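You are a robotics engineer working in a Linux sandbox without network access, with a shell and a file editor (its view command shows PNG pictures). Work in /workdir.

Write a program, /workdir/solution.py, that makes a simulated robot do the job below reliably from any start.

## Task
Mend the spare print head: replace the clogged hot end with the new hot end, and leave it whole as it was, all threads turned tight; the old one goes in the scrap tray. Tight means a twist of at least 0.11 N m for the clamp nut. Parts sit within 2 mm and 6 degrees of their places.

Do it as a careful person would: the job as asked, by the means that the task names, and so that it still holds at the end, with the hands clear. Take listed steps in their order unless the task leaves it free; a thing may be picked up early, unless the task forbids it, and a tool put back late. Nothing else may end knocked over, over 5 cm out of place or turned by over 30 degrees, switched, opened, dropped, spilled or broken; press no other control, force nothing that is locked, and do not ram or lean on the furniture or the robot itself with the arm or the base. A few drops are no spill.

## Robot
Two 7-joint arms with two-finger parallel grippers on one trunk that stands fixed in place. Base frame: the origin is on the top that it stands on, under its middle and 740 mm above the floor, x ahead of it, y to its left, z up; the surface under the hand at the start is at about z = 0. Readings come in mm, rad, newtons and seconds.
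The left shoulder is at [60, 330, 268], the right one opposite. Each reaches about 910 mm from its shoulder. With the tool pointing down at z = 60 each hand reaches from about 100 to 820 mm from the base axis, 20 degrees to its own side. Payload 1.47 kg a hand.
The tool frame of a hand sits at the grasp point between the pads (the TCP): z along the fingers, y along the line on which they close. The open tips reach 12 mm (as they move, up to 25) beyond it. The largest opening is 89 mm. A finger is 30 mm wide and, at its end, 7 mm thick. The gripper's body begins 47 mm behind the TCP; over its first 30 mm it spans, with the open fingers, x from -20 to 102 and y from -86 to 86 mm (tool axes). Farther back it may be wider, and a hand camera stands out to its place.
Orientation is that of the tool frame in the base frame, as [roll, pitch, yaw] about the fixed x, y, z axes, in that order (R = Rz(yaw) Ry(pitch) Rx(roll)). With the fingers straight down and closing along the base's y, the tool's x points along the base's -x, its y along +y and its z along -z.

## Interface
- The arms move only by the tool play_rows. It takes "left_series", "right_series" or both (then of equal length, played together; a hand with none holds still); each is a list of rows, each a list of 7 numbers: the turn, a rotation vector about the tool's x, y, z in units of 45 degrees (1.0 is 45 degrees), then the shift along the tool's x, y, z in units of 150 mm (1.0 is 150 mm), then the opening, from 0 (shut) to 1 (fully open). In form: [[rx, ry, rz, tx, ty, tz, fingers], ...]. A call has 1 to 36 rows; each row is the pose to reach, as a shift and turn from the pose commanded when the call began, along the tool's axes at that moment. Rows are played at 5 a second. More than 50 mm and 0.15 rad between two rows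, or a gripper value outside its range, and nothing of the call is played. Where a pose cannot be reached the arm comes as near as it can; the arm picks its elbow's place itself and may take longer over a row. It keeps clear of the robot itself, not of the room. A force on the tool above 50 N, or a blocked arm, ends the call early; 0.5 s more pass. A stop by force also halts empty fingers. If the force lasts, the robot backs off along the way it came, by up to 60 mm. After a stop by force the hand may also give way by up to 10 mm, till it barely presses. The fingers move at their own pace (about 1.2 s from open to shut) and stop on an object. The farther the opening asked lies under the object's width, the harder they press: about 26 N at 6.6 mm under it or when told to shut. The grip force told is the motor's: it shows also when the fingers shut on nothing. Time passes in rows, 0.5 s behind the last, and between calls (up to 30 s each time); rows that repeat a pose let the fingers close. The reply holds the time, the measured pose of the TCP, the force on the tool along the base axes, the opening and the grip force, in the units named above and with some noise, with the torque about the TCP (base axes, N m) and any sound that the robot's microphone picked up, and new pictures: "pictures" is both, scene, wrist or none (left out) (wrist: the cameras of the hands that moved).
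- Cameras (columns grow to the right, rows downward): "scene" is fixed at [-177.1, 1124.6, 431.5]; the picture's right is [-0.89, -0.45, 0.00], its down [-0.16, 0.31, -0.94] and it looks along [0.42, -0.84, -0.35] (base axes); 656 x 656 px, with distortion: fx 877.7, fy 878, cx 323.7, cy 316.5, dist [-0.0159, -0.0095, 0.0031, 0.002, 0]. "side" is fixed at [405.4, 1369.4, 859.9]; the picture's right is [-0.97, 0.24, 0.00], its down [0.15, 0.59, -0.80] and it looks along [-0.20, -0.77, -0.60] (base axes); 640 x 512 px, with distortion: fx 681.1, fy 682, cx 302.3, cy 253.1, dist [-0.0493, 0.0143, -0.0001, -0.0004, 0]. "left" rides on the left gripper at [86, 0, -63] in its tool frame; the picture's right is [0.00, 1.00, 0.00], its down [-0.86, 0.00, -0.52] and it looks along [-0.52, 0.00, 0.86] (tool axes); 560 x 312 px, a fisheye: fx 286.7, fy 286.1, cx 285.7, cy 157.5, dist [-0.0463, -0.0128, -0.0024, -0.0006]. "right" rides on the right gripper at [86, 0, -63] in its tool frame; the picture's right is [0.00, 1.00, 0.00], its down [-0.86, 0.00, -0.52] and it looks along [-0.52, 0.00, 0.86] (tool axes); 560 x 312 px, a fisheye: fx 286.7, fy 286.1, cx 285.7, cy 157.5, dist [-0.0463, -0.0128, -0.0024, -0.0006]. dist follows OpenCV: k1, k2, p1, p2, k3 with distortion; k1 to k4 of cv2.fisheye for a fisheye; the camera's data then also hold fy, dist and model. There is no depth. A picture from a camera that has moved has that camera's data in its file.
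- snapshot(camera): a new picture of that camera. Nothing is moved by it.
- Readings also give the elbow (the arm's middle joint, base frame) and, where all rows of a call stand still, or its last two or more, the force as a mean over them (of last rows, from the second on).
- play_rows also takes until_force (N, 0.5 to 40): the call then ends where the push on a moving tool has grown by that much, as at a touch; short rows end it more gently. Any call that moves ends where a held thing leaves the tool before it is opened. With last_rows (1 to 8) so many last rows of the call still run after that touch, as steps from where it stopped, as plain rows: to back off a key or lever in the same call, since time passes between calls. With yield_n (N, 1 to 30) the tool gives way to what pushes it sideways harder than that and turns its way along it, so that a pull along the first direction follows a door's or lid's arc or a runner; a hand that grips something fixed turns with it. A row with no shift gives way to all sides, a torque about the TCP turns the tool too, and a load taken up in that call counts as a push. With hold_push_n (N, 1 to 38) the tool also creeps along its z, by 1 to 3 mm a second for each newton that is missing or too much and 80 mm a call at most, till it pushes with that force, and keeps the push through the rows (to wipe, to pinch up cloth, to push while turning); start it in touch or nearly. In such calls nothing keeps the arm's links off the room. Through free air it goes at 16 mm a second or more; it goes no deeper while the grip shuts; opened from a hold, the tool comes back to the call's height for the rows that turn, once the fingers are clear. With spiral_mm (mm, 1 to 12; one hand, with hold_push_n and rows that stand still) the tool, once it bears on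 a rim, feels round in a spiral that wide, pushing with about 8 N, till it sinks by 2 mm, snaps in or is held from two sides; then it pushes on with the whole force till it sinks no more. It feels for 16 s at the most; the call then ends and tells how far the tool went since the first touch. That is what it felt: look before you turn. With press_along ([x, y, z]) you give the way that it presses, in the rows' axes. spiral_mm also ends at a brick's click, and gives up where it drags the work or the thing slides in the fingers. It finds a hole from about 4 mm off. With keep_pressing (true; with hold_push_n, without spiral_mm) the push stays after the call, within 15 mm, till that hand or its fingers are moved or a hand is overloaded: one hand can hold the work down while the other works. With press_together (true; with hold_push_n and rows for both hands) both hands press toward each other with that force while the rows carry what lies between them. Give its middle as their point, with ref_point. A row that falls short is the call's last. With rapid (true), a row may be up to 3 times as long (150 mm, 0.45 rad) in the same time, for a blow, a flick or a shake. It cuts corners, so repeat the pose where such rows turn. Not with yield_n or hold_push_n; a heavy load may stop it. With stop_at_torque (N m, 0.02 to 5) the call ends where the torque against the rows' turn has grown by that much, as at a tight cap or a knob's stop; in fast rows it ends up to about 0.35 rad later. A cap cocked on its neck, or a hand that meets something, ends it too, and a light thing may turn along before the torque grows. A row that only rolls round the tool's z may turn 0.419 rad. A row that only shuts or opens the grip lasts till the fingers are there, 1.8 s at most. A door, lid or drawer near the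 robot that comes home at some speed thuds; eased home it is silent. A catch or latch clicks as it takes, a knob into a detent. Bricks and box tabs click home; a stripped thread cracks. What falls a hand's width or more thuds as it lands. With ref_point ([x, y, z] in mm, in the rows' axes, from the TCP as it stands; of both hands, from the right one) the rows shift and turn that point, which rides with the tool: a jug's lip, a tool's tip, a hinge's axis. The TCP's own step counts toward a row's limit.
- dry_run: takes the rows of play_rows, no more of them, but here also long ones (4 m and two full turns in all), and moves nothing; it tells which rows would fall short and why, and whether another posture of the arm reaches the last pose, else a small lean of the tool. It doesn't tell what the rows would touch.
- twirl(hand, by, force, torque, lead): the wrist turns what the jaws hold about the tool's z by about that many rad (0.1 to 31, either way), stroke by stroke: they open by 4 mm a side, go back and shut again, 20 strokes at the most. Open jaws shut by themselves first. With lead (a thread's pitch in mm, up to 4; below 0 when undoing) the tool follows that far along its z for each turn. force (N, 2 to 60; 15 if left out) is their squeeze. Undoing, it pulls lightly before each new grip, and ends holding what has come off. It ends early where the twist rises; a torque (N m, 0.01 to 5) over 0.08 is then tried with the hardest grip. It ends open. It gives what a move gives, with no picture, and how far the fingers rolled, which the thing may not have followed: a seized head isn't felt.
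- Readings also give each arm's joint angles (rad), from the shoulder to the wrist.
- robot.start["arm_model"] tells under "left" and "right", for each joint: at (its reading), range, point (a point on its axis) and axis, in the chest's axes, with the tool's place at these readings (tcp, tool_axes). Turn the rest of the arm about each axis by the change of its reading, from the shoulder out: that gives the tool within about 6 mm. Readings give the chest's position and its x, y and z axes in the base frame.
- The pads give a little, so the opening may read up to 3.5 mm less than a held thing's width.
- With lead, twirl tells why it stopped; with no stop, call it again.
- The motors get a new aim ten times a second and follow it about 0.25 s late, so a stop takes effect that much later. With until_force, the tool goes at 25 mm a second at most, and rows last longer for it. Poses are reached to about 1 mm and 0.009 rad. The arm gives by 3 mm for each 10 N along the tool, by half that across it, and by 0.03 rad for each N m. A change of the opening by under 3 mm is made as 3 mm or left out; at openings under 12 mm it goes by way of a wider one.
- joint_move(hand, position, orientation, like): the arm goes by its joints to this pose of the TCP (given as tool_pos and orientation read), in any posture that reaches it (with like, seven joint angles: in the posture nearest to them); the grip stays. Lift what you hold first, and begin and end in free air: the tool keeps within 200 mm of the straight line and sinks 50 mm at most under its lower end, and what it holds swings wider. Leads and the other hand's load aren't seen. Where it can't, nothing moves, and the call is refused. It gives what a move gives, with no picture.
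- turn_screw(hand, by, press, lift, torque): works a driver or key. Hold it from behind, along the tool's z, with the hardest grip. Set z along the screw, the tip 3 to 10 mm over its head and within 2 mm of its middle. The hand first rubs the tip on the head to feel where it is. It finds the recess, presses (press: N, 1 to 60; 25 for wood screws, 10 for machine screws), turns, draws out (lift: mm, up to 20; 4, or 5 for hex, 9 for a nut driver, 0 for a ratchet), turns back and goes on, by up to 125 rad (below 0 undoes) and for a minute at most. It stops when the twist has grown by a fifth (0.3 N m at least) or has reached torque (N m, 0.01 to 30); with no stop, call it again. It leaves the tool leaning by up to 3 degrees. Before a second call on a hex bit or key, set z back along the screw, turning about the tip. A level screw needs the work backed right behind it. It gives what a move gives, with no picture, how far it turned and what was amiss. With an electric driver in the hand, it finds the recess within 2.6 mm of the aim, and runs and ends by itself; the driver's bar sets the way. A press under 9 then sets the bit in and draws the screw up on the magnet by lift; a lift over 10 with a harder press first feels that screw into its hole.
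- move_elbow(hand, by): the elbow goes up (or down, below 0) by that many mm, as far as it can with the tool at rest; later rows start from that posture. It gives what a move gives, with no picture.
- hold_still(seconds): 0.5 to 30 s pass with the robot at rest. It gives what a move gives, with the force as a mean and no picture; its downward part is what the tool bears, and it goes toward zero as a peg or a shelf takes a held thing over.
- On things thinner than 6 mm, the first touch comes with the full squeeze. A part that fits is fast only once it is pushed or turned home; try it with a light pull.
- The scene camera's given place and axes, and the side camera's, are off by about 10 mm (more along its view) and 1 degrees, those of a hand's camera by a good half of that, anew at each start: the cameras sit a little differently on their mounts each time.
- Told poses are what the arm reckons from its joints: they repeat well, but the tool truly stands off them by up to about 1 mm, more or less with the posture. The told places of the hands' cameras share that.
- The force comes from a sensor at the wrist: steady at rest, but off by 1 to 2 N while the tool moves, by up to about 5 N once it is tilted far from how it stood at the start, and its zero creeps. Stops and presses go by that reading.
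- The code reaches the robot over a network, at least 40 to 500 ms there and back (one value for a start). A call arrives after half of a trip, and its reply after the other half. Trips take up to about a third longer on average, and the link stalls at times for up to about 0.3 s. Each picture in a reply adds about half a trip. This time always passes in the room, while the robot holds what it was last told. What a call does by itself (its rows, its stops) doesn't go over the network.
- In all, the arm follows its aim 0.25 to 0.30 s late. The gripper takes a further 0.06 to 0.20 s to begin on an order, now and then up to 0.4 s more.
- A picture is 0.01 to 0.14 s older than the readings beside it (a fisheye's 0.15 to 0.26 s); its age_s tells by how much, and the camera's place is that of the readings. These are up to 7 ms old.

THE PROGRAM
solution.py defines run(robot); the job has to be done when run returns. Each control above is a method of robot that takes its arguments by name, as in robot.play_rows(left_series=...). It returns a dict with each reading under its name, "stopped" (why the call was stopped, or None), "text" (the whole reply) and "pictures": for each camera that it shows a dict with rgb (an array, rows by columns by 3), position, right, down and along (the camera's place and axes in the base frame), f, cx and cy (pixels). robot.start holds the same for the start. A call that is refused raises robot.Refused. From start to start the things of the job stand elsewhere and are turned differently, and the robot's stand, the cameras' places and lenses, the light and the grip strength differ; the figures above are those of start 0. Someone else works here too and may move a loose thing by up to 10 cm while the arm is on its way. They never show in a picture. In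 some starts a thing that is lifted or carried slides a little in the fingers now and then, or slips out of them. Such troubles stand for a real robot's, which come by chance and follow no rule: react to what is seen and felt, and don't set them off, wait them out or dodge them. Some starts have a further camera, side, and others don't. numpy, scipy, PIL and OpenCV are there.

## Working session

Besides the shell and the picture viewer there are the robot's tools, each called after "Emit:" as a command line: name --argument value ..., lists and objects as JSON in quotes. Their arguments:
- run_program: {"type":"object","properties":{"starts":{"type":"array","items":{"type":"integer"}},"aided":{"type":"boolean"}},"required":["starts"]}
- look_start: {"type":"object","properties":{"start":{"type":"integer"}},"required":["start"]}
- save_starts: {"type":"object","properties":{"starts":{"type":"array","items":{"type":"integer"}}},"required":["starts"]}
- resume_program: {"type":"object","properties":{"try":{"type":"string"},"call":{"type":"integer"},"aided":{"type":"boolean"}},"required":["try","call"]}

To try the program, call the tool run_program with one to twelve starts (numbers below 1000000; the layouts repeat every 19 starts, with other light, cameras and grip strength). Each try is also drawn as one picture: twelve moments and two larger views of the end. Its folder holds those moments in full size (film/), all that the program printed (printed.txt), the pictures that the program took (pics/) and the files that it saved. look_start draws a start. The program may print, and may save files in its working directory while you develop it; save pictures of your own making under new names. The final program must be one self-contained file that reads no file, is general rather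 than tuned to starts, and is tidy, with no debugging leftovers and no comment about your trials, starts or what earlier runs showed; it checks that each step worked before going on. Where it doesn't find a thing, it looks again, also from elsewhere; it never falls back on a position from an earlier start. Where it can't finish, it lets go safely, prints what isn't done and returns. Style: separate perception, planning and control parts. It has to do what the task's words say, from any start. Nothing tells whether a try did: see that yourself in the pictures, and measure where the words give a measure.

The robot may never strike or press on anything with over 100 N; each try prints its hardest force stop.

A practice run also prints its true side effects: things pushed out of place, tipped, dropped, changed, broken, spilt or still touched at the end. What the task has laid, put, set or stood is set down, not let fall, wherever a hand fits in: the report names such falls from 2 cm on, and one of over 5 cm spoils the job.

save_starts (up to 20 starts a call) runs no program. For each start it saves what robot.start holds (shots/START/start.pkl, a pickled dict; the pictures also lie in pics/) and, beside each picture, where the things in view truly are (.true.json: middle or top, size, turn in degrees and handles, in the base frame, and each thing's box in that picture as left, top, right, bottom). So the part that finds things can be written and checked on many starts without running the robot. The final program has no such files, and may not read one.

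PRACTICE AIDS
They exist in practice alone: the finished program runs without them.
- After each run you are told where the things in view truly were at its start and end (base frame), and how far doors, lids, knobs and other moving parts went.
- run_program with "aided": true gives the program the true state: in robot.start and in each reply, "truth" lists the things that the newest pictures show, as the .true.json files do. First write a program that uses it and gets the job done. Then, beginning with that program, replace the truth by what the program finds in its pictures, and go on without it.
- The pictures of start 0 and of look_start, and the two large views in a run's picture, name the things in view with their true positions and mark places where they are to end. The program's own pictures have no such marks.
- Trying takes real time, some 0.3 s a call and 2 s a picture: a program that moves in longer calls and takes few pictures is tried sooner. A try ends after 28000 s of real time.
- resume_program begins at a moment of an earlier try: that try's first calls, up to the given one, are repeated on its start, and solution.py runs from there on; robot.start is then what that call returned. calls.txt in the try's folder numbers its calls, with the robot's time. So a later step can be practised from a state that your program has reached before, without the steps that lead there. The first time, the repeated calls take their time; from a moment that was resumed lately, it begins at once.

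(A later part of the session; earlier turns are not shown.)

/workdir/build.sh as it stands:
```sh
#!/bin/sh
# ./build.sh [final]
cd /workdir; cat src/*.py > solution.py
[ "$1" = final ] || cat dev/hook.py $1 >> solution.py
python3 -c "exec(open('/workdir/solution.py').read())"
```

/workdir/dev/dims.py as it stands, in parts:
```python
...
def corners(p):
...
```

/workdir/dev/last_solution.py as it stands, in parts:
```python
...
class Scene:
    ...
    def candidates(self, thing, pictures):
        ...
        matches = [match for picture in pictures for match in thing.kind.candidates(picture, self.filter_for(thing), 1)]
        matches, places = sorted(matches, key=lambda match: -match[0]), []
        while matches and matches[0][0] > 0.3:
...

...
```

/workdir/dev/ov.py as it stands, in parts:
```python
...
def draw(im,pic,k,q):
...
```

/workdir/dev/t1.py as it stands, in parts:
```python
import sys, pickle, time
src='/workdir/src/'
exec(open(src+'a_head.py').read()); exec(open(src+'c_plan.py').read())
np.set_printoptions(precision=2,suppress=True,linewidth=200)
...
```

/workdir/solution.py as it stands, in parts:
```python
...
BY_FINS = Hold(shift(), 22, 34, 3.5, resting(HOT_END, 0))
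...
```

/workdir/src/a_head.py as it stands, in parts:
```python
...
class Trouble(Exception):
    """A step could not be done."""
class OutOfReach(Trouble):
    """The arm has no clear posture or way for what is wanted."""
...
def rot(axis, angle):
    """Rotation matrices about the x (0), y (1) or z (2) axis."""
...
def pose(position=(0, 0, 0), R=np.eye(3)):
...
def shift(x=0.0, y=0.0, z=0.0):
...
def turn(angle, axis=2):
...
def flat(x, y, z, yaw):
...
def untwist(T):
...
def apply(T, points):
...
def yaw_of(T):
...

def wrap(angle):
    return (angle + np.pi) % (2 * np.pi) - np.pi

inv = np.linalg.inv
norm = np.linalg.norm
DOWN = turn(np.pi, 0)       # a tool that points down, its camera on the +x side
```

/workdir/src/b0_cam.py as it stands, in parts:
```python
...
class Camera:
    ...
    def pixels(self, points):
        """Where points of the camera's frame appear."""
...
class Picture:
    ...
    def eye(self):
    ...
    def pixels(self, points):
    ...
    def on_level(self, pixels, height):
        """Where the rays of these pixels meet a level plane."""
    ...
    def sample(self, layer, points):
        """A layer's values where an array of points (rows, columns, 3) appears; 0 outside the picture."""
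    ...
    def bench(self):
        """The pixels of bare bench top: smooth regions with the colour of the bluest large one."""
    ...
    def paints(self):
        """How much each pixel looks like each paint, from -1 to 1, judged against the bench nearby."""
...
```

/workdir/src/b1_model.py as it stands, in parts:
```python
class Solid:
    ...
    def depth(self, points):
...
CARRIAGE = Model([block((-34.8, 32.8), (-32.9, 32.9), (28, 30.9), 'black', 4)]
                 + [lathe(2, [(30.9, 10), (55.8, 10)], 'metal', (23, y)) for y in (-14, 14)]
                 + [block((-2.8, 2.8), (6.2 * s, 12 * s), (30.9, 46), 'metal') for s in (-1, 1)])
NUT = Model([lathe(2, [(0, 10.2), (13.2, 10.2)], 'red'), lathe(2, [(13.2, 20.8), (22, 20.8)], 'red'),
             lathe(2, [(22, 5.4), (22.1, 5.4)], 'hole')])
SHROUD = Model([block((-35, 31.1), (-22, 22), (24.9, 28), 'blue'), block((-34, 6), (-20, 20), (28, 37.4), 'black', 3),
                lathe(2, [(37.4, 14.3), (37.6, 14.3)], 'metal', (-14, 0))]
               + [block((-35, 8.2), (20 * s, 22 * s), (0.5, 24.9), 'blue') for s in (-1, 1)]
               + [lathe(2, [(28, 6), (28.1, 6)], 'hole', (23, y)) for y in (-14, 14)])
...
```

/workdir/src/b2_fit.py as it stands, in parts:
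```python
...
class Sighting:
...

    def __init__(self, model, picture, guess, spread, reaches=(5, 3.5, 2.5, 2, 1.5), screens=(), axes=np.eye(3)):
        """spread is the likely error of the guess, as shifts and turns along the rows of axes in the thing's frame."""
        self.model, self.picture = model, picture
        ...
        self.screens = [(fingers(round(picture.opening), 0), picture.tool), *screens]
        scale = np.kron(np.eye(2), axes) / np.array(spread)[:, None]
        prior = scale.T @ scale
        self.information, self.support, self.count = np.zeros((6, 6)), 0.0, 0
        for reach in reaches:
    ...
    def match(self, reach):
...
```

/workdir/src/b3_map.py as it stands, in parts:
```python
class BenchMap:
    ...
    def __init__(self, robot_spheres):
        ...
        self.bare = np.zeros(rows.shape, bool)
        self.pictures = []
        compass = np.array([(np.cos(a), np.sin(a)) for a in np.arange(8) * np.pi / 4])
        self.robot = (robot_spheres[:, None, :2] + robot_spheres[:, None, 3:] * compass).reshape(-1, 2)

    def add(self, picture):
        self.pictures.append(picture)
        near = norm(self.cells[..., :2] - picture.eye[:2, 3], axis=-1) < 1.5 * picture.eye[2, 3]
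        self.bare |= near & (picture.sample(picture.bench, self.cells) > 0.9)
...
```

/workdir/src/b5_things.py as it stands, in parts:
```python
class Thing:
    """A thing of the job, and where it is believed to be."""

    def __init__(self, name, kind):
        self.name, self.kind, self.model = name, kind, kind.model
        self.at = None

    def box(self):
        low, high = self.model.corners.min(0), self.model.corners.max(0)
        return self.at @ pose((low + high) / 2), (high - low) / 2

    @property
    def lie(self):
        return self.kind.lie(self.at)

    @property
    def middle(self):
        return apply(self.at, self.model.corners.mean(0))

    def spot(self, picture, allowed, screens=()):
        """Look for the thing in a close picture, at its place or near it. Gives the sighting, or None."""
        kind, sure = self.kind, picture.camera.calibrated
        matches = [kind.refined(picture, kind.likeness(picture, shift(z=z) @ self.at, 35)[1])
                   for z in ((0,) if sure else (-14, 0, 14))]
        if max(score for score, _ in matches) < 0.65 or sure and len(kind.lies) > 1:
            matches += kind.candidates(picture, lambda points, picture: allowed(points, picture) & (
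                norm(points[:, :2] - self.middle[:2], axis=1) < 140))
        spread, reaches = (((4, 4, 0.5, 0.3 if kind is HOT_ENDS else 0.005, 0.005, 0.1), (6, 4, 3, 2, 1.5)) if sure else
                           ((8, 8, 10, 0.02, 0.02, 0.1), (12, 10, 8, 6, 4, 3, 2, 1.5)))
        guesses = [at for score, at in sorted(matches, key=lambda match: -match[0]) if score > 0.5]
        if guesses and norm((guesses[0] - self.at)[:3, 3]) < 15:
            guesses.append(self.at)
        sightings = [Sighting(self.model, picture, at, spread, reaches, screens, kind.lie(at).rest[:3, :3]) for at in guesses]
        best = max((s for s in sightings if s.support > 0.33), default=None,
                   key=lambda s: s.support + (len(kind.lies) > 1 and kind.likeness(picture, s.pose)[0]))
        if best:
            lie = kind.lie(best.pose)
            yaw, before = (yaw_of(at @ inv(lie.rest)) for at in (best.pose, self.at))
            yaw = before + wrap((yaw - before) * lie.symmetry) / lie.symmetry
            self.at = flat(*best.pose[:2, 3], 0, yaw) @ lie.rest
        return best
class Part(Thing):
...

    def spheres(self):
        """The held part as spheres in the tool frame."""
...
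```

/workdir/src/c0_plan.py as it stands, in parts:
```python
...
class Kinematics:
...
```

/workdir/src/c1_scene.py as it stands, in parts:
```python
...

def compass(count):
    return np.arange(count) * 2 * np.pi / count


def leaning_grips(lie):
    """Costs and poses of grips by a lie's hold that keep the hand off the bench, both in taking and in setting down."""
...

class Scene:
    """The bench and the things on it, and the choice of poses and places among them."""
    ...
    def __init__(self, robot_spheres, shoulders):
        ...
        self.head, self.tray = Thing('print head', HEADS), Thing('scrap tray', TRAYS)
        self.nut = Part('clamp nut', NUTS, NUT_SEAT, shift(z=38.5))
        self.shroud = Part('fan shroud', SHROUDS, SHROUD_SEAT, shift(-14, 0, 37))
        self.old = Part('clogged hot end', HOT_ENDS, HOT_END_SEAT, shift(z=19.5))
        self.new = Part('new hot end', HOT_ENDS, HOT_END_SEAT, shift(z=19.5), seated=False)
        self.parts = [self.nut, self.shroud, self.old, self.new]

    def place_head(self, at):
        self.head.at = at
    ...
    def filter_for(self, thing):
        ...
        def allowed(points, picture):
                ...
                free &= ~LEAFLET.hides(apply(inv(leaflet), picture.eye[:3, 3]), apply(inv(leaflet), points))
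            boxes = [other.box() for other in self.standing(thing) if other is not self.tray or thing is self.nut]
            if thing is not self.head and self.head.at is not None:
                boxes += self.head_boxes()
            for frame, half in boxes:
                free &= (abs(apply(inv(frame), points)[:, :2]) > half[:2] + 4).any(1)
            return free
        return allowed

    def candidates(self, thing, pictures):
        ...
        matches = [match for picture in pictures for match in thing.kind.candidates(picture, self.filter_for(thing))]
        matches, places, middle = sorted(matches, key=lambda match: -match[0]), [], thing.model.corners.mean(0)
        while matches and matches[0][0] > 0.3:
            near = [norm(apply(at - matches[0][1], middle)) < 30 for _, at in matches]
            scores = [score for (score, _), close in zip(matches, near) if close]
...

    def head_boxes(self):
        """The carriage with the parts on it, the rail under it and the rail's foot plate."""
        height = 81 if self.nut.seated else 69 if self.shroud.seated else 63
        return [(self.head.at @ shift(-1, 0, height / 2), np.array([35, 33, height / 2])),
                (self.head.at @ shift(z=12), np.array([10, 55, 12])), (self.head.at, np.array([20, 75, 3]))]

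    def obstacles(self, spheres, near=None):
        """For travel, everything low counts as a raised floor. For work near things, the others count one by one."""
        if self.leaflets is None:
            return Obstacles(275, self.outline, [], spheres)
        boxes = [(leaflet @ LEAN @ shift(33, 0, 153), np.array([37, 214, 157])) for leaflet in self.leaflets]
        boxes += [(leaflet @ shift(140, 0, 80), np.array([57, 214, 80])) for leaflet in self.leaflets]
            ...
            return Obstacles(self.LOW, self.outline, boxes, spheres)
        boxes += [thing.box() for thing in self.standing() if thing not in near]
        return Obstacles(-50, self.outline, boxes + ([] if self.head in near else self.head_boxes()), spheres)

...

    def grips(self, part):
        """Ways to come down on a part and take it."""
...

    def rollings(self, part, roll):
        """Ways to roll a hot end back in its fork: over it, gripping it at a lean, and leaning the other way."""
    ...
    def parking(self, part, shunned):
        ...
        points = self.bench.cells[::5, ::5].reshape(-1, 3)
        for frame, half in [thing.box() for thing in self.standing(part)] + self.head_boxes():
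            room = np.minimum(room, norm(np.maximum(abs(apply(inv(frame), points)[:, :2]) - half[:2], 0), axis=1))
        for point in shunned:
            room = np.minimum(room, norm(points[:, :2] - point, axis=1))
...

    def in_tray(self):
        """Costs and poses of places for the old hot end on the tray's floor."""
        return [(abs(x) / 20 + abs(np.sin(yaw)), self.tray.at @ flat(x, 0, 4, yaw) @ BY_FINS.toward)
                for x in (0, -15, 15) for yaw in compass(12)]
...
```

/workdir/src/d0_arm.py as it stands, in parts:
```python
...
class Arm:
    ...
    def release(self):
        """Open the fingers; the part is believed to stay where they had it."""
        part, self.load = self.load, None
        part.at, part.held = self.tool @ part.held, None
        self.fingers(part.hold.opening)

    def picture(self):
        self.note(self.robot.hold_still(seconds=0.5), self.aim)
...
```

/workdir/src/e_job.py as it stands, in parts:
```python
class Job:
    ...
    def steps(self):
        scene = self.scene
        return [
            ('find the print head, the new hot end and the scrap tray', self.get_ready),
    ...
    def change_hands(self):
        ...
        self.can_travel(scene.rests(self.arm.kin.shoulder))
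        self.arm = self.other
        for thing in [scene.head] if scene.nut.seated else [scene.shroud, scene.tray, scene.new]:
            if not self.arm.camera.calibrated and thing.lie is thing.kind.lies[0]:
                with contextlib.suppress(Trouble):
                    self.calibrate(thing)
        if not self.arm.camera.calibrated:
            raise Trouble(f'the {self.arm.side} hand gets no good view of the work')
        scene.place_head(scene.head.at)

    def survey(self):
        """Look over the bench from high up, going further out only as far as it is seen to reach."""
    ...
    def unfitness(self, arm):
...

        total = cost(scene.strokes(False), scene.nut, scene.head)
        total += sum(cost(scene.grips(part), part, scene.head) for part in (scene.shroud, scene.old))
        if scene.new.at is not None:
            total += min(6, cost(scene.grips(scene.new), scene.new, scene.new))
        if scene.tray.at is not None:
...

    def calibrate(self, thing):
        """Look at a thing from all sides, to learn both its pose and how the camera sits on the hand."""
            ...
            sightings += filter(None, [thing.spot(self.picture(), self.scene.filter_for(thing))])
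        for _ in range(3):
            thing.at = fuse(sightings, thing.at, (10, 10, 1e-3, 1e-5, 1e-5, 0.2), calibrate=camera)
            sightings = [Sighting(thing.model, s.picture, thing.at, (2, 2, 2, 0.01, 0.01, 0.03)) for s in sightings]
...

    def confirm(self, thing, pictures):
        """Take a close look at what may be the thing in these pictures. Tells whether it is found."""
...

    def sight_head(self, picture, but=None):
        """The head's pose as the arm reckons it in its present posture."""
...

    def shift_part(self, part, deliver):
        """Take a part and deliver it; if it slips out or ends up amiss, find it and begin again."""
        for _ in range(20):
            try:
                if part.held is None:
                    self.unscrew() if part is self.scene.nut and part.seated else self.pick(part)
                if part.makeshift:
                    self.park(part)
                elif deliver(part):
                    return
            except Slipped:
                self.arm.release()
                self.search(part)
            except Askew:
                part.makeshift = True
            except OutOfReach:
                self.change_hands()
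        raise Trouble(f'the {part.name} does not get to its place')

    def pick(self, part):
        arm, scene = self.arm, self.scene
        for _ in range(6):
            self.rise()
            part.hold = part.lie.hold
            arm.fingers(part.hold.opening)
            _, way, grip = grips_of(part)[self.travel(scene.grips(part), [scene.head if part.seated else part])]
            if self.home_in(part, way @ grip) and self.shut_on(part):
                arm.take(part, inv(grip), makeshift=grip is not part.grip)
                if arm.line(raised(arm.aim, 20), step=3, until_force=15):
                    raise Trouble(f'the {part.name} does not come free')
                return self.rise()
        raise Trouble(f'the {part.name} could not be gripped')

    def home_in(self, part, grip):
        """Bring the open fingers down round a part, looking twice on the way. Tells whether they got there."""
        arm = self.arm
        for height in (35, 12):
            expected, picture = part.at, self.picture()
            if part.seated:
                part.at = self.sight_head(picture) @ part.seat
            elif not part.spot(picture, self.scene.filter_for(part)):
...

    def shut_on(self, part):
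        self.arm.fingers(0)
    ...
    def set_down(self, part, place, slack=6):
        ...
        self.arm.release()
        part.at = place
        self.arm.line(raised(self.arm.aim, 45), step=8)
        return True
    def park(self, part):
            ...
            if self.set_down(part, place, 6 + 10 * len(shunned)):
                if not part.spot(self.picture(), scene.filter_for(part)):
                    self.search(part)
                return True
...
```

View /workdir/v/a.png

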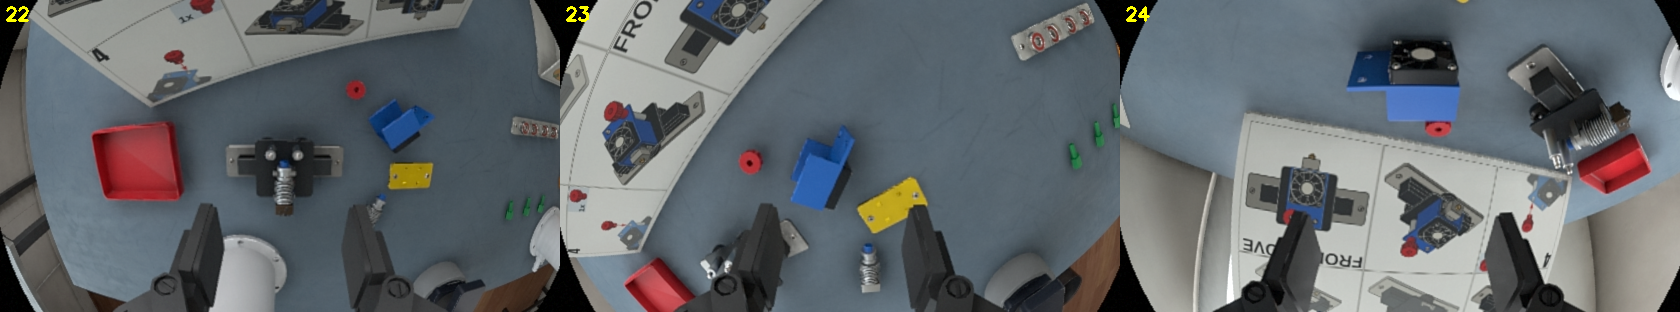

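```bash
cd /workdir && cp -r src /workdir/dev/src_024 && cat > src/b4_find.py <<'E'
# The fingers close along the y axis of line, and their tips reach depth beyond it.
Hold = collections.namedtuple('Hold', 'line width opening depth')


class Kind:
    """A kind of thing: its shape, its paints (the first leads) and the size of the blot that it makes in a picture.

    It stands with its frame at a height over the bench, and looks the same symmetry times in a full turn.
    A part has holds, the proper one first, and may be round about one of its axes.
    """

    def __init__(self, model, paints, blot, height=0, symmetry=1, holds=(), axle=None):
        self.model, self.paints, self.blot = model, paints, blot
        self.height, self.symmetry, self.holds, self.axle = height, symmetry, holds, axle
        self.centre = model.corners.mean(0)
        self.spins = [shift()] if axle is None else [turn(angle, axle) for angle in compass(24)]

    def likeness(self, picture, at, reach=0):
        """How well the paints match, up to 1, at the best place within reach (pixels) of a pose; and that pose."""
        corner, masks = self.model.draw(picture, at)
        size = np.array(next(iter(masks.values())).shape[::-1])
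        if size.max() > 700:
            return 0.0, at
        response = np.zeros((2 * reach + 1, 2 * reach + 1), np.float32)
        for paint, weight in self.paints.items():
            inside = masks[paint]
            around = (cv2.dilate(inside.astype(np.uint8), np.ones((9, 9))) > 0) & ~inside
            template = (inside / (inside.sum() + 1) - around / (around.sum() + 1)).astype(np.float32)
            move = np.c_[np.eye(2), reach - corner]
            window = cv2.warpAffine(picture.paints[paint], move, tuple((size + 2 * reach).tolist()))
            response += weight / 2 * cv2.matchTemplate(window, template, cv2.TM_CCORR)
        _, score, _, best = cv2.minMaxLoc(response)
        middle = apply(at, self.centre)
        moved = picture.on_level(picture.pixels(middle) + best - reach, middle[2])
        return score, pose(moved - middle) @ at

    def candidates(self, picture, allowed):
        """Scores and poses of what may be this thing standing on the bench, at points that are allowed."""
        height = self.height + self.centre[2]
        rows, columns = np.indices((300, 300)) - 150
        cell = (picture.eye[2, 3] - height) / 100
        grid = np.dstack([picture.eye[0, 3] + cell * rows, picture.eye[1, 3] + cell * columns, 0 * rows + height])
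        paint = picture.sample(np.maximum(picture.paints[next(iter(self.paints))], 0), grid)
        blots = ndimage.gaussian_filter(paint, self.blot / cell) - ndimage.gaussian_filter(paint, 2.5 * self.blot / cell)
        peaks = (blots > 0.12) & (blots == ndimage.maximum_filter(blots, int(4 * self.blot / cell) + 3))
        seeds = grid[peaks][np.argsort(-blots[peaks])]
        found = []
        for seed in seeds[allowed(seeds, picture)][:8]:
            reach = int(35 * picture.camera.focal[0] / norm(seed - picture.eye[:3, 3]))
            _, at = likeliest(self.likeness(picture, flat(*seed, yaw) @ shift(*-self.centre), reach)
                              for yaw in np.arange(0, 2 * np.pi / self.symmetry, np.pi / 12))
            found.append(self.refined(picture, at))
        return found

    def turned(self, at, R):
        """A pose turned about the thing's middle."""
        middle = apply(at, self.centre)
        return pose(middle - R @ middle, R) @ at

    def refined(self, picture, at):
        """The best match within a few pixels and degrees of a pose."""
        return likeliest(self.likeness(picture, self.turned(at, R), 5) for R in rot(2, np.arange(-3, 4) * 0.05))

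    def triangulated(self, pictures, at, reach):
        """The match that several pictures agree on, within reach (pixels) of a pose."""
        middle, weight, pull = apply(at, self.centre), 0.01 * np.eye(3), np.zeros(3)
        for picture in pictures:
            score, seen = self.likeness(picture, at, reach)
            ray = apply(seen, self.centre) - picture.eye[:3, 3]
            across = score ** 2 * (np.eye(3) - np.outer(ray, ray) / (ray @ ray))
            weight, pull = weight + across, pull + across @ (picture.eye[:3, 3] - middle)
        at = pose(np.linalg.solve(weight, pull)) @ at
        return np.mean([self.likeness(picture, at, 1)[0] for picture in pictures]), at

    def any_way_up(self, pictures, guess):
        """The poses near a guess, turned any way, that match several pictures best."""
        _, guess = self.triangulated(pictures, guess, 50)
        turns = [np.eye(3), *Rotation.random(900 if self.axle is None else 200, 0).as_matrix()]
        matches = [self.triangulated(pictures, self.turned(guess, R), 24) for R in turns]
        for count, step in ((12, 0.25), (10, 0.16), (8, 0.1), (6, 0.06)):
            nudges = [np.eye(3)] + [rot(axis, way * step) for axis in range(3) for way in (1, -1)]
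            matches = [likeliest(self.triangulated(pictures, self.turned(at, R), 6) for R in nudges)
                       for _, at in sorted(matches, key=lambda match: -match[0])[:count]]
        return [at for _, at in matches]

    def nearest(self, at, other):
        """The shift and turn from one pose to another, leaving out a spin that makes no odds."""
        return min((untwist(inv(at) @ other @ spin) for spin in self.spins), key=lambda gap: norm(gap[3:]))


def likeliest(matches):
    return max(matches, key=lambda match: match[0])


HEADS = Kind(HEAD, {'blue': 0.45, 'red': 0.35, 'black': 0.2}, 12)
TRAYS = Kind(TRAY, {'red': 1.0}, 35, symmetry=2)
HOT_ENDS = Kind(HOT_END, {'metal': 0.7, 'blue': 0.3}, 9, height=10.8, holds=[Hold(shift(), 22, 34, 3.5)], axle=0)
SHROUDS = Kind(SHROUD, {'blue': 0.7, 'black': 0.3}, 12,
               holds=[Hold(shift(-10, 0, 16), 44, 58, 10), Hold(flat(-2, 0, 24, np.pi / 2), 66, 80, 10)])
NUTS = Kind(NUT, {'red': 1.0}, 7, symmetry=360, axle=2,
            holds=[Hold(shift(z=17.6), 21, 31, 3.5), Hold(shift(z=3), 10, 24, 3)])


E
python3 - <<'E'
import re
def sub(f,a,b,n=1):
    s=open('/workdir/src/'+f).read(); assert s.count(a)>=1,(f,a); open('/workdir/src/'+f,'w').write(s.replace(a,b) if n==0 else s.replace(a,b,n))
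def between(f,a,b,new):
    s=open('/workdir/src/'+f).read(); i=s.index(a); j=s.index(b,i) if b else len(s); open('/workdir/src/'+f,'w').write(s[:i]+new+s[j:])
sub('a_head.py','''def wrap(angle):''','''def compass(count):
    return np.arange(count) * 2 * np.pi / count


def wrap(angle):''')
sub('c1_scene.py','''def compass(count):
    return np.arange(count) * 2 * np.pi / count


''','')
sub('b2_fit.py',''', screens=(), axes=np.eye(3)):
        """spread is the likely error of the guess, as shifts and turns along the rows of axes in the thing's frame."""''',''', screens=()):
        """spread is the likely error of the guess, as shifts and turns in the thing's frame; screens may hide it."""''')
sub('b2_fit.py','''        scale = np.kron(np.eye(2), axes) / np.array(spread)[:, None]
        prior = scale.T @ scale
''','''        prior = np.diag(np.array(spread) ** -2.0)
''')
sub('b3_map.py','''        self.pictures = []
        compass = np.array([(np.cos(a), np.sin(a)) for a in np.arange(8) * np.pi / 4])
        self.robot = (robot_spheres[:, None, :2] + robot_spheres[:, None, 3:] * compass).reshape(-1, 2)
''','''        self.pictures = []      # the first ones, in which things are sought
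        ring = np.array([(np.cos(a), np.sin(a)) for a in compass(8)])
        self.robot = (robot_spheres[:, None, :2] + robot_spheres[:, None, 3:] * ring).reshape(-1, 2)
''')
sub('b3_map.py','''        self.pictures.append(picture)
''','''        self.pictures = [*self.pictures, picture][:20]
''')
between('b5_things.py','class Thing:','    def spheres(self):','''class Thing:
    """A thing of the job, and where it is believed to be."""

    def __init__(self, name, kind):
        self.name, self.kind, self.model = name, kind, kind.model
        self.at = None
        self.upright = True         # whether it stands on the bench as it should

    def box(self):
        low, high = self.model.corners.min(0), self.model.corners.max(0)
        return self.at @ pose((low + high) / 2), (high - low) / 2

    @property
    def middle(self):
        return apply(self.at, self.kind.centre)

    def covers(self, points, margin=0):
        """Which points lie over the thing or under it."""
        low, high = self.model.corners.min(0)[:2] - margin, self.model.corners.max(0)[:2] + margin
        local = apply(inv(self.at), points)[..., :2]
        return ((local > low) & (local < high)).all(-1)

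    def spot(self, picture, allowed, screens=()):
        """Look for the upright thing in a close picture, at its place or near it. Gives the sighting, or None."""
        kind, sure = self.kind, picture.camera.calibrated
        matches = [kind.refined(picture, kind.likeness(picture, shift(z=z) @ self.at, 35)[1])
                   for z in ((0,) if sure else (-14, 0, 14))]
        if likeliest(matches)[0] < 0.65:
            matches += kind.candidates(picture, lambda points, picture: allowed(points, picture) & (
                norm(points[:, :2] - self.middle[:2], axis=1) < 140))
        spread, reaches = (((4, 4, 0.5, 0.3 if kind is HOT_ENDS else 0.005, 0.005, 0.1), (6, 4, 3, 2, 1.5)) if sure else
                           ((8, 8, 10, 0.02, 0.02, 0.1), (12, 10, 8, 6, 4, 3, 2, 1.5)))
        guesses = [at for score, at in sorted(matches, key=lambda match: -match[0]) if score > 0.5]
        if guesses and norm((guesses[0] - self.at)[:3, 3]) < 15:
            guesses.append(self.at)
        best = clearest(Sighting(self.model, picture, at, spread, reaches, screens) for at in guesses)
        if best is None or best.support < 0.33:
            return None
        yaw = yaw_of(self.at) + wrap((yaw_of(best.pose) - yaw_of(self.at)) * kind.symmetry) / kind.symmetry
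        self.at = flat(*best.pose[:2, 3], kind.height, yaw)
        return best


class Part(Thing):
    """A part of the print head: its seat there, and the grip in which it is taken out and put in."""

    def __init__(self, name, kind, seat, grip, seated=True):
        super().__init__(name, kind)
        self.seat, self.grip, self.seated = seat, grip @ DOWN, seated
        self.hold = kind.holds[0]
        self.held = None            # its pose in the tool frame while a hand holds it
        self.makeshift = False      # whether it is held in some other grip
        self.body = HEAT_SINK if kind is HOT_ENDS else kind.model       # what looks the same however it is rolled

    def study(self, pictures, head, screens):
        """Work out from several close pictures how the part lies, whichever way up. Tells whether it is there."""
        kind, seat = self.kind, head @ self.seat

        def fitted(at):
            for spread, reaches in (((3, 3, 3, 0.15, 0.15, 0.15), (6, 4, 3, 2)), ((0.5, 0.5, 0.5, 0.03, 0.03, 0.03), (2, 1.5))):
                sightings = [Sighting(self.body, picture, at, spread, reaches, screens) for picture in pictures]
                at = fuse(sightings, at, spread)
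            return np.mean([s.support + kind.likeness(s.picture, at)[0] for s in sightings]) / 2, at

        guesses = kind.any_way_up(pictures, self.at)
        if norm(self.middle - apply(seat, kind.centre)) < 70:
            guesses += [seat, shift(z=5) @ seat]
        score, at = likeliest(map(fitted, guesses))
        if score < 0.45:
            return False
        standing = flat(*at[:2, 3], kind.height, yaw_of(at))
        off_bench, off_seat = kind.nearest(standing, at), kind.nearest(seat, at)
        self.upright = abs(off_bench[2]) < 3 and norm(off_bench[3:]) < 0.22
        self.seated = norm(off_seat[:2]) < 2 and abs(off_seat[2]) < 8 and norm(off_seat[3:]) < (0.06 if kind is SHROUDS else 0.22)
        self.at = seat if self.seated else standing if self.upright else at
        return True

''')

between('c1_scene.py','def leaning_grips','class Scene:','''def handy(tools, hold):
    """Which tool poses lean no more than an arm can manage, and keep the fingers off the bench."""
    hand = hand_spheres(hold.width)
    lowest = (tools[..., 2, :3] @ hand[:, :3].T + tools[..., 2, 3:] - hand[:, 3]).min(-1)
    return (tilt_of(tools) < 0.8) & (lowest > 1.5)


@functools.cache
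def tipped(kind, index):
    """The poses of a part that touches the bench, tipped by any angle about the line of one of its holds."""
    poses = pose(R=rot(1, compass(36)) @ kind.holds[index].line[:3, :3].T)
    poses[:, 2, 3] = -(poses[:, 2, :3] @ kind.model.corners.T).min(1)
    return poses


def stances(kind, index, grip):
    """Costs and poses for setting down a part in a grip. The more upright, the better: let go, it settles by itself."""
    poses = tipped(kind, index)
    tools = poses @ grip
    costs = 20 * np.arccos(np.clip(poses[:, 2, 2], -1, 1)) + 3 * tilt_of(tools) ** 2
    return sorted(itertools.compress(zip(costs, poses), handy(tools, kind.holds[index])), key=lambda stance: stance[0])


@functools.cache
def makeshift_grips(kind):
    """Every grip in which a part can be set down again: the cost of that, the hold, and the tool's pose in the part's frame."""
    grips = []
    for (index, hold), pitch, yaw, aside in itertools.product(enumerate(kind.holds), compass(36), compass(2), range(-9, 10, 3)):
        tip = tip_reach(hold.width)
        grip = hold.line @ turn(pitch, 1) @ turn(yaw) @ shift(aside, 0, hold.depth - tip)
        pad = apply(grip, [(x, hold.width / 2, tip - z) for x in (-15, -7, 0, 7, 15) for z in (0, 7, 14)])
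        best = stances(kind, index, grip)
        if best and all(solid.depth(pad).max() < 0.5 for solid in kind.model.solids):
            grips.append((best[0][0] + abs(aside) / 3, index, grip))
    return grips


def grips_of(part):
    """Ways to take a part: the cost, the hold, a spin of the part that makes no odds, and the tool's pose in the part's frame."""
    kind, grips = part.kind, []
    if part.seated or part.upright:
        spins = [(0, shift())]
        if kind is NUTS:
            spins = [(0, spin) for spin in kind.spins[::2]]
        elif kind is HOT_ENDS and not part.seated:
            spins = [(10 * abs(lean), turn(lean, 0) @ shift(z=8 * abs(lean))) for lean in (0, 0.12, -0.12, 0.22, -0.22)]
        grips += [(cost, 0, spin, part.grip) for cost, spin in spins]
    for spin in [] if part.seated else kind.spins:
        others = makeshift_grips(kind)
        tools = part.at @ spin @ np.array([grip for _, _, grip in others])
        usable = [handy(tools, hold) & (abs(tools[:, 2, 1]) < 0.5) for hold in kind.holds]
        grips += [(30 + cost + 3 * tilt_of(T) ** 2 + 10 * abs(T[2, 1]), index, spin, grip)
                  for k, (T, (cost, index, grip)) in enumerate(zip(tools, others)) if usable[index][k]]
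    return grips


''')
E
grep -n "hold\b\|\.hold\." src/*.py | grep -v "^src/c1_scene.py:[0-5]\?[0-9]:" | cut -c1-150
```

```text
src/b5_things.py:50:        self.hold = kind.holds[0]
src/c1_scene.py:60:        usable = [handy(tools, hold) & (abs(tools[:, 2, 1]) < 0.5) for hold in kind.holds]
src/c1_scene.py:227:        centred = shift(*-(part.hold.toward @ part.hold.line)[:2, 3]) @ part.hold.toward
src/d0_arm.py:37:            return np.vstack([hand_spheres(self.load.hold.opening), self.load.spheres()])
src/d0_arm.py:49:        if self.load and self.width < self.load.hold.width - 6:
src/d0_arm.py:94:        self.fingers(part.hold.opening)
src/e_job.py:115:            return scene.least_cost(arm.planner, hand_spheres(part.hold.opening), base, options, near)
src/e_job.py:206:            part.hold = part.lie.hold
src/e_job.py:207:            arm.fingers(part.hold.opening)
src/e_job.py:233:        if abs(self.arm.width - part.hold.width) < 3:
src/e_job.py:235:        self.arm.fingers(part.hold.opening)
src/e_job.py:339:                self.arm.fingers(part.hold.opening)
src/e_job.py:358:        self.arm.fingers(self.scene.nut.hold.opening)
src/e_job.py:368:        arm.fingers(nut.hold.opening)
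src/e_job.py:405:        arm.fingers(nut.hold.opening)
```

```bash
cd /workdir && cat > dev/ed.py <<'E'
def sub(f,a,b,n=1):
    s=open('/workdir/src/'+f).read(); assert s.count(a)>=1,(f,a); open('/workdir/src/'+f,'w').write(s.replace(a,b) if n==0 else s.replace(a,b,n))
def between(f,a,b,new):
    s=open('/workdir/src/'+f).read(); i=s.index(a); j=s.index(b,i) if b else len(s); open('/workdir/src/'+f,'w').write(s[:i]+new+s[j:])
E
python3 - <<'E'
exec(open('/workdir/dev/ed.py').read())
between('b4_find.py','# The fingers close','    def likeness','''class Kind:
    """A kind of thing: its shape, its paints (the first leads) and the size of the blot that it makes in a picture.

    It stands with its frame at a height over the bench, looks the same so often in a full turn (symmetry),
    and may be round about one of its axes (axle).
    """

    def __init__(self, model, paints, blot, height=0, symmetry=1, axle=None):
        self.model, self.paints, self.blot, self.height, self.symmetry = model, paints, blot, height, symmetry
        self.centre = model.corners.mean(0)
        self.spins = [shift()] if axle is None else [turn(angle, axle) for angle in compass(24)]

''')
sub('b4_find.py','900 if self.axle is None else 200','200 if len(self.spins) > 1 else 900')
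between('b4_find.py','HOT_ENDS = Kind',None,'''HOT_ENDS = Kind(HOT_END, {'metal': 0.7, 'blue': 0.3}, 9, height=10.8, axle=0)
SHROUDS = Kind(SHROUD, {'blue': 0.7, 'black': 0.3}, 12)
NUTS = Kind(NUT, {'red': 1.0}, 7, symmetry=360, axle=2)


''')
sub('b5_things.py','''    """A part of the print head: its seat there, and the grip in which it is taken out and put in."""

    def __init__(self, name, kind, seat, grip, seated=True):
        super().__init__(name, kind)
        self.seat, self.grip, self.seated = seat, grip @ DOWN, seated
        self.hold = kind.holds[0]
''','''    """A part of the print head: its seat there, the grip in which it is taken out and put in, and its holds."""

    def __init__(self, name, kind, seat, grip, holds, seated=True):
        super().__init__(name, kind)
        self.seat, self.grip, self.seated = seat, grip @ DOWN, seated
        self.holds, self.hold = holds, holds[0]
''')
between('b5_things.py','    def box(self):','    @property','''    def box(self):
        return bounds(self.at, self.model.corners)

''')
between('b5_things.py','    def covers(','    def spot(','')
sub('b5_things.py','class Thing:','''def bounds(at, corners):
    """The box round these corners of a thing at a pose: its frame and its half sizes."""
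    low, high = np.min(corners, axis=0), np.max(corners, axis=0)
    return at @ pose((low + high) / 2), (high - low) / 2


def beside(box, points):
    """How far points lie to the side of an upright box."""
    frame, half = box
    return norm(np.maximum(abs(apply(inv(frame), points)[..., :2]) - half[:2], 0), axis=-1)


class Thing:''')
between('c1_scene.py','def handy','class Scene:','''class Hold:
    """A way to hold a part: the fingers close along the y axis of line, and their tips reach depth beyond it."""

    def __init__(self, model, line, width, opening, depth):
        self.model, self.line, self.width, self.opening, self.depth = model, line, width, opening, depth
        self.hand = hand_spheres(width)
        self.tipped = pose(R=rot(1, compass(36)) @ line[:3, :3].T)      # the part on the bench, tipped about the line
        self.tipped[:, 2, 3] = -(self.tipped[:, 2, :3] @ model.corners.T).min(1)

    def handy(self, tools):
        """Which tool poses lean no more than an arm can manage, and keep the fingers off the bench."""
        lowest = (tools[:, 2, :3] @ self.hand[:, :3].T + tools[:, 2, 3:] - self.hand[:, 3]).min(1)
        return (tilt_of(tools) < 0.8) & (abs(tools[:, 2, 1]) < 0.5) & (lowest > 1.5)

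    def stances(self, grip):
        """Costs and poses for setting the part down in a grip. The more upright, the better: let go, it settles."""
        tools = self.tipped @ grip
        costs = 20 * np.arccos(np.clip(self.tipped[:, 2, 2], -1, 1)) + 3 * tilt_of(tools) ** 2
        return sorted(itertools.compress(zip(costs, self.tipped), self.handy(tools)), key=lambda stance: stance[0])

    @functools.cached_property
    def grips(self):
        """The grips in which the part can be set down again: the costs of that, and the tool poses in its frame."""
        costs, grips, tip = [], [], tip_reach(self.width)
        for pitch, yaw, aside in itertools.product(compass(36), compass(2), range(-9, 10, 3)):
            grip = self.line @ turn(pitch, 1) @ turn(yaw) @ shift(aside, 0, self.depth - tip)
            pad = apply(grip, [(x, self.width / 2, tip - z) for x in (-15, -7, 0, 7, 15) for z in (0, 7, 14)])
            stances = self.stances(grip)
            if stances and all(solid.depth(pad).max() < 0.5 for solid in self.model.solids):
                costs.append(stances[0][0] + abs(aside) / 3)
                grips.append(grip)
        return np.array(costs), np.array(grips)

    def ways(self, part):
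        """Ways to take the part as it lies: the cost, a spin of the part that makes no odds, and the grip."""
        kind, ways = part.kind, []
        if self is part.holds[0] and (part.seated or part.upright):
            if kind is HOT_ENDS and not part.seated:
                ways += [(10 * abs(a), turn(a, 0) @ shift(z=8 * abs(a)), part.grip) for a in (0, 0.12, -0.12, 0.22, -0.22)]
            else:
                ways += [(0, spin, part.grip) for spin in (kind.spins[::2] if kind is NUTS else [shift()])]
        for spin in [] if part.seated else kind.spins[:12]:
            costs, grips = self.grips
            tools = part.at @ spin @ grips
            costs = 30 + costs + 3 * tilt_of(tools) ** 2 + 10 * abs(tools[:, 2, 1])
            ways += [(costs[k], spin, grips[k]) for k in np.flatnonzero(self.handy(tools))]
        return sorted(ways, key=lambda way: way[0])[:400]


NUT_HOLDS = Hold(NUT, shift(z=17.6), 21, 31, 3.5), Hold(NUT, shift(z=3), 10, 24, 3)
SHROUD_HOLDS = Hold(SHROUD, shift(-10, 0, 16), 44, 58, 10), Hold(SHROUD, flat(-2, 0, 24, np.pi / 2), 66, 80, 10)
HOT_END_HOLDS = Hold(HOT_END, shift(), 22, 34, 3.5),


''')
sub('c1_scene.py','for spin in [] if part.seated else kind.spins[:12]','for spin in [] if part.seated else kind.spins')
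sub('c1_scene.py',"shift(z=38.5))","shift(z=38.5), NUT_HOLDS)")
sub('c1_scene.py',"shift(-14, 0, 37))","shift(-14, 0, 37), SHROUD_HOLDS)")
sub('c1_scene.py',"shift(z=19.5))","shift(z=19.5), HOT_END_HOLDS)")
sub('c1_scene.py',"shift(z=19.5), seated","shift(z=19.5), HOT_END_HOLDS, seated")
between('c1_scene.py',"            boxes = [other.box() for other in self.standing(thing)","        return allowed",'''            boxes = [other.box() for other in self.standing(thing) if other is not self.tray or thing is self.nut]
            if thing is not self.head and thing.upright and self.head.at is not None:
                boxes += self.head_boxes()
            for box in boxes:
                free &= beside(box, points) > 4
            return free
''')
sub('c1_scene.py',"        matches, places, middle = sorted(matches, key=lambda match: -match[0]), [], thing.model.corners.mean(0)","        matches, places = sorted(matches, key=lambda match: -match[0]), []")
sub('c1_scene.py',"matches[0][0] > 0.3:","matches[0][0] > (0.3 if thing.upright else 0.2):")
sub('c1_scene.py',"matches[0][1], middle))","matches[0][1], thing.kind.centre))")
between('c1_scene.py',"    def head_boxes","    def obstacles",'''    def head_boxes(self):
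        """The pieces of the head as it is now, its two studs, the rail under it and the rail's foot plate."""
        pieces = [solid.corners for solid in CARRIAGE.solids]
        pieces += [apply(part.seat, solid.corners) for part in self.parts if part.seated for solid in part.model.solids]
        pieces += np.array([[(20, -17, 0), (26, 17, 68)], [(-10, -55, 0), (10, 55, 24)], [(-20, -75, 0), (20, 75, 3)]]).tolist()
        return [bounds(self.head.at, [*corners, (*corners[0][:2], 0)]) for corners in pieces]

    def tray_walls(self):
        return [bounds(self.tray.at, [(x * s, y * s, 0), (65 * s, 50 * s, 25)]) for x, y in ((62, -50), (-65, 47)) for s in (1, -1)]

''')
sub('c1_scene.py',"        boxes += [thing.box() for thing in self.standing() if thing not in near]\n","        boxes += [thing.box() for thing in self.standing(self.tray) if thing not in near]\n        boxes += [] if self.tray.at is None or self.tray in near else self.tray_walls()\n")
between('c1_scene.py',"    def grips(self, part):","    def rollings",'''    def descents(self, part, ways):
        """Ways to come down on a part and take it."""
        return [(cost, [above(T), T]) for cost, spin, grip in ways for T in [part.at @ spin @ grip]]

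''')
sub('c1_scene.py','''        for frame, half in [thing.box() for thing in self.standing(part)] + self.head_boxes():
            room = np.minimum(room, norm(np.maximum(abs(apply(inv(frame), points)[:, :2]) - half[:2], 0), axis=1))
''','''        for box in [thing.box() for thing in self.standing(part)] + self.head_boxes():
            room = np.minimum(room, beside(box, points))
''')
between('c1_scene.py',"        centred = shift(","    def in_tray",'''        stances = [(cost, shift(*-apply(at, part.kind.centre)[:2]) @ at) for cost, at in part.hold.stances(inv(part.held))[:3]]
        return [(a + b + part.makeshift * self.random.uniform(0, 3), flat(*point, yaw) @ stance)
                for a, point in places for b, stance in stances for yaw in compass(8)]

''')
sub('c1_scene.py',"flat(x, 0, 4, yaw) @ BY_FINS.toward","flat(x, 0, 4 + HOT_ENDS.height, yaw)")
sub('c1_scene.py',"        self.parts = [self.nut, self.shroud, self.old, self.new]\n","        self.parts = [self.nut, self.shroud, self.old, self.new]\n        self.random = np.random.default_rng(0)\n")

# ---- job
between('e_job.py',"        self.arm = self.other\n","    def survey",'''        self.arm = self.other
        for thing in (scene.head, scene.tray):
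            if not self.arm.camera.calibrated and thing.at is not None:
                with contextlib.suppress(Trouble):
                    self.calibrate(thing)
        if not self.arm.camera.calibrated:
            raise Trouble(f'the {self.arm.side} hand gets no good view of the work')
        scene.place_head(scene.head.at)

''')
sub('e_job.py',"total += sum(cost(scene.grips(part), part, scene.head) for part in (scene.shroud, scene.old))","total += sum(cost(grips(part), part, scene.head) for part in (scene.shroud, scene.old))")
sub('e_job.py',"cost(scene.grips(scene.new), scene.new, scene.new)","cost(grips(scene.new), scene.new, scene.new)")
sub('e_job.py',"        total = cost(scene.strokes(False)","        def grips(part):\n            return scene.descents(part, part.hold.ways(part)[:5])\n\n        total = cost(scene.strokes(False)")
between('e_job.py',"    def calibrate(self, thing):","        for _ in range(3):\n            thing.at = fuse",'''    def look_round(self, thing, distances):
        """Pictures of a thing from these distances, each from as new a side as the arm can manage."""
        visited = []

        def sameness(T):
            gaps = [abs(wrap(yaw_of(T) - yaw_of(seen))) + abs(T[2, 3] - seen[2, 3]) / 150 for seen in visited]
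            return 1.5 - min(gaps + [1.5])

        for k, distance in enumerate(distances):
            point = thing.middle + 35 * np.array([np.cos(2.6 * k), np.sin(2.6 * k), 0])
            if any(self.can_travel([(cost + 5 * sameness(poses[0]), poses) for cost, poses in self.scene.views(point, d)])
                   for d in (distance, 300)):
                visited.append(self.arm.tool)
                yield self.picture()

    def calibrate(self, thing):
        """Look at a thing from all sides, to learn both its pose and how the camera sits on the hand."""
        scene, camera = self.scene, self.arm.camera
        sightings = (thing.spot(picture, scene.filter_for(thing)) for picture in self.look_round(thing, 4 * (260, 185, 185)))
        sightings = list(itertools.islice(filter(None, sightings), 6))
        if len(sightings) < 4:
            raise Trouble(f'the {thing.name} is not seen well')
''')
between('e_job.py',"    def confirm(self","    def sight_head",'''    def glance(self, thing):
        """Tells whether a close look shows a thing standing about where it is believed to be."""
        return (any(self.can_travel(self.scene.views(thing.middle, distance)) for distance in (230, 320))
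                and thing.spot(self.picture(), self.scene.filter_for(thing)))

    def study(self, part):
        """Tells whether looks from three sides show a part, any way up, about where it is believed to be."""
        scene, pictures = self.scene, list(self.look_round(part, (200, 185, 185)))
        return len(pictures) > 1 and part.study(pictures, scene.head.at, [(scene.head_model(), scene.head.at)])

    def confirm(self, thing, pictures):
        """Take a closer look at what may be the thing in these pictures. Tells whether it is found."""
        for thing.at in self.scene.candidates(thing, pictures)[:5]:
            if self.glance(thing) if thing.upright else self.study(thing):
                return True
        return False

    def search(self, thing):
        """Look for a thing round where it was last, then all over the bench. A part may have tumbled."""
        last = thing.at if thing.at is not None else self.arm.tool
        if thing in self.scene.parts:
            thing.upright = thing.seated = False
        for point in self.scene.lookouts(last[:2, 3]):
            if (any(self.can_travel(self.scene.views((*point, 0), distance, (0.25, 0.5))) for distance in (340, 450))
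                    and self.confirm(thing, [self.picture()])):
                return
        thing.at = None
        raise Trouble(f'the {thing.name} is not to be found')

''')
between('e_job.py',"    def shift_part(","    def shut_on",'''    def shift_part(self, part, deliver):
        """Take a part and deliver it; if it slips out or ends up amiss, find it and begin again."""
        scene = self.scene
        for _ in range(24):
            try:
                if part.held is None:
                    self.unscrew() if part is scene.nut and part.seated else self.pick(part)
                if part.makeshift:
                    self.park(part)
                elif deliver(part):
                    return
            except Slipped:
                self.arm.release()
                self.search(part)
                if part is scene.old and beside(scene.tray.box(), part.middle) == 0 and part.middle[2] < 20:
                    return
            except Askew:
                part.makeshift = True
            except OutOfReach:
                self.change_hands()
        raise Trouble(f'the {part.name} does not get to its place')

    def reach_for(self, part):
        """Go over a part with the fingers open for it. Gives the part's spin and the grip in which to take it."""
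        scene, reason = self.scene, OutOfReach(f'the {part.name} lies where it cannot be gripped')
        ways = {hold: ways for hold in part.holds for ways in [hold.ways(part)] if ways}
        self.rise()
        for part.hold in sorted(ways, key=lambda hold: ways[hold][0][0]):
            self.arm.fingers(part.hold.opening)
            with contextlib.suppress(OutOfReach):
                options = scene.descents(part, ways[part.hold])
                return ways[part.hold][self.travel(options, [scene.head if part.seated else part])][1:]
        raise reason

    def pick(self, part):
        arm = self.arm
        for attempt in range(8):
            spin, grip = self.reach_for(part)
            if self.home_in(part, spin @ grip) and self.shut_on(part):
                arm.take(part, inv(grip), makeshift=grip is not part.grip)
                if arm.line(raised(arm.aim, 20), step=3, until_force=15):
                    raise Trouble(f'the {part.name} does not come free')
                return self.rise()
            if not part.seated and (attempt % 3 == 2 or not part.upright):
                self.search(part)
        raise Trouble(f'the {part.name} could not be gripped')

    def home_in(self, part, grip):
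        """Bring the open fingers down round a part, looking twice on the way. Tells whether they got there."""
        arm = self.arm
        for height in (35, 12):
            expected = part.at
            if part.seated:
                part.at = self.sight_head(self.picture()) @ part.seat
            elif part.upright and not part.spot(self.picture(), self.scene.filter_for(part)):
                self.search(part)
                return False
            moved = untwist(inv(expected) @ part.at)
            if norm(moved[:3]) + 60 * norm(moved[3:]) > 12 or arm.line(raised(part.at @ grip, height), until_force=8):
                return False
        return not arm.line(part.at @ grip, step=1.5, until_force=5)

''')
sub('e_job.py',"        scene, reason = self.scene, OutOfReach(f'the {part.name} lies where it cannot be gripped')\n","        scene = self.scene\n")
sub('e_job.py',"        raise reason\n","        raise OutOfReach(f'the {part.name} lies where it cannot be gripped')\n")
sub('e_job.py',"< 3:\n            return True","< 3.5:\n            return True")
sub('e_job.py',"        part.at = place\n","        part.at, part.upright = place, True\n")
sub('e_job.py',"                if not part.spot(self.picture(), scene.filter_for(part)):\n","                if part.makeshift or not part.spot(self.picture(), scene.filter_for(part)):\n")
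sub('d0_arm.py','''        part, self.load = self.load, None
        part.at, part.held = self.tool @ part.held, None
        self.fingers(part.hold.opening)
''','''        part, self.load = self.load, None
        if part:
            part.at, part.held = self.tool @ part.held, None
            self.fingers(part.hold.opening)
''')
E
grep -n "head_model\|HEADS\|head.model\|head.kind" src/*.py; ./build.sh
```

```text
src/b4_find.py:90:HEADS = Kind(HEAD, {'blue': 0.45, 'red': 0.35, 'black': 0.2}, 12)
src/c1_scene.py:73:        self.head, self.tray = Thing('print head', HEADS), Thing('scrap tray', TRAYS)
src/c1_scene.py:87:    def head_model(self, but=None):
src/e_job.py:164:        return len(pictures) > 1 and part.study(pictures, scene.head.at, [(scene.head_model(), scene.head.at)])
src/e_job.py:189:        sighting = Sighting(scene.head_model(but), picture, scene.head.at, (2, 2, 1, 0.003, 0.003, 0.02), screens=screens)
src/e_job.py:350:        return part.misfit(picture, head, [(self.scene.head_model(part), head)]), picture
```

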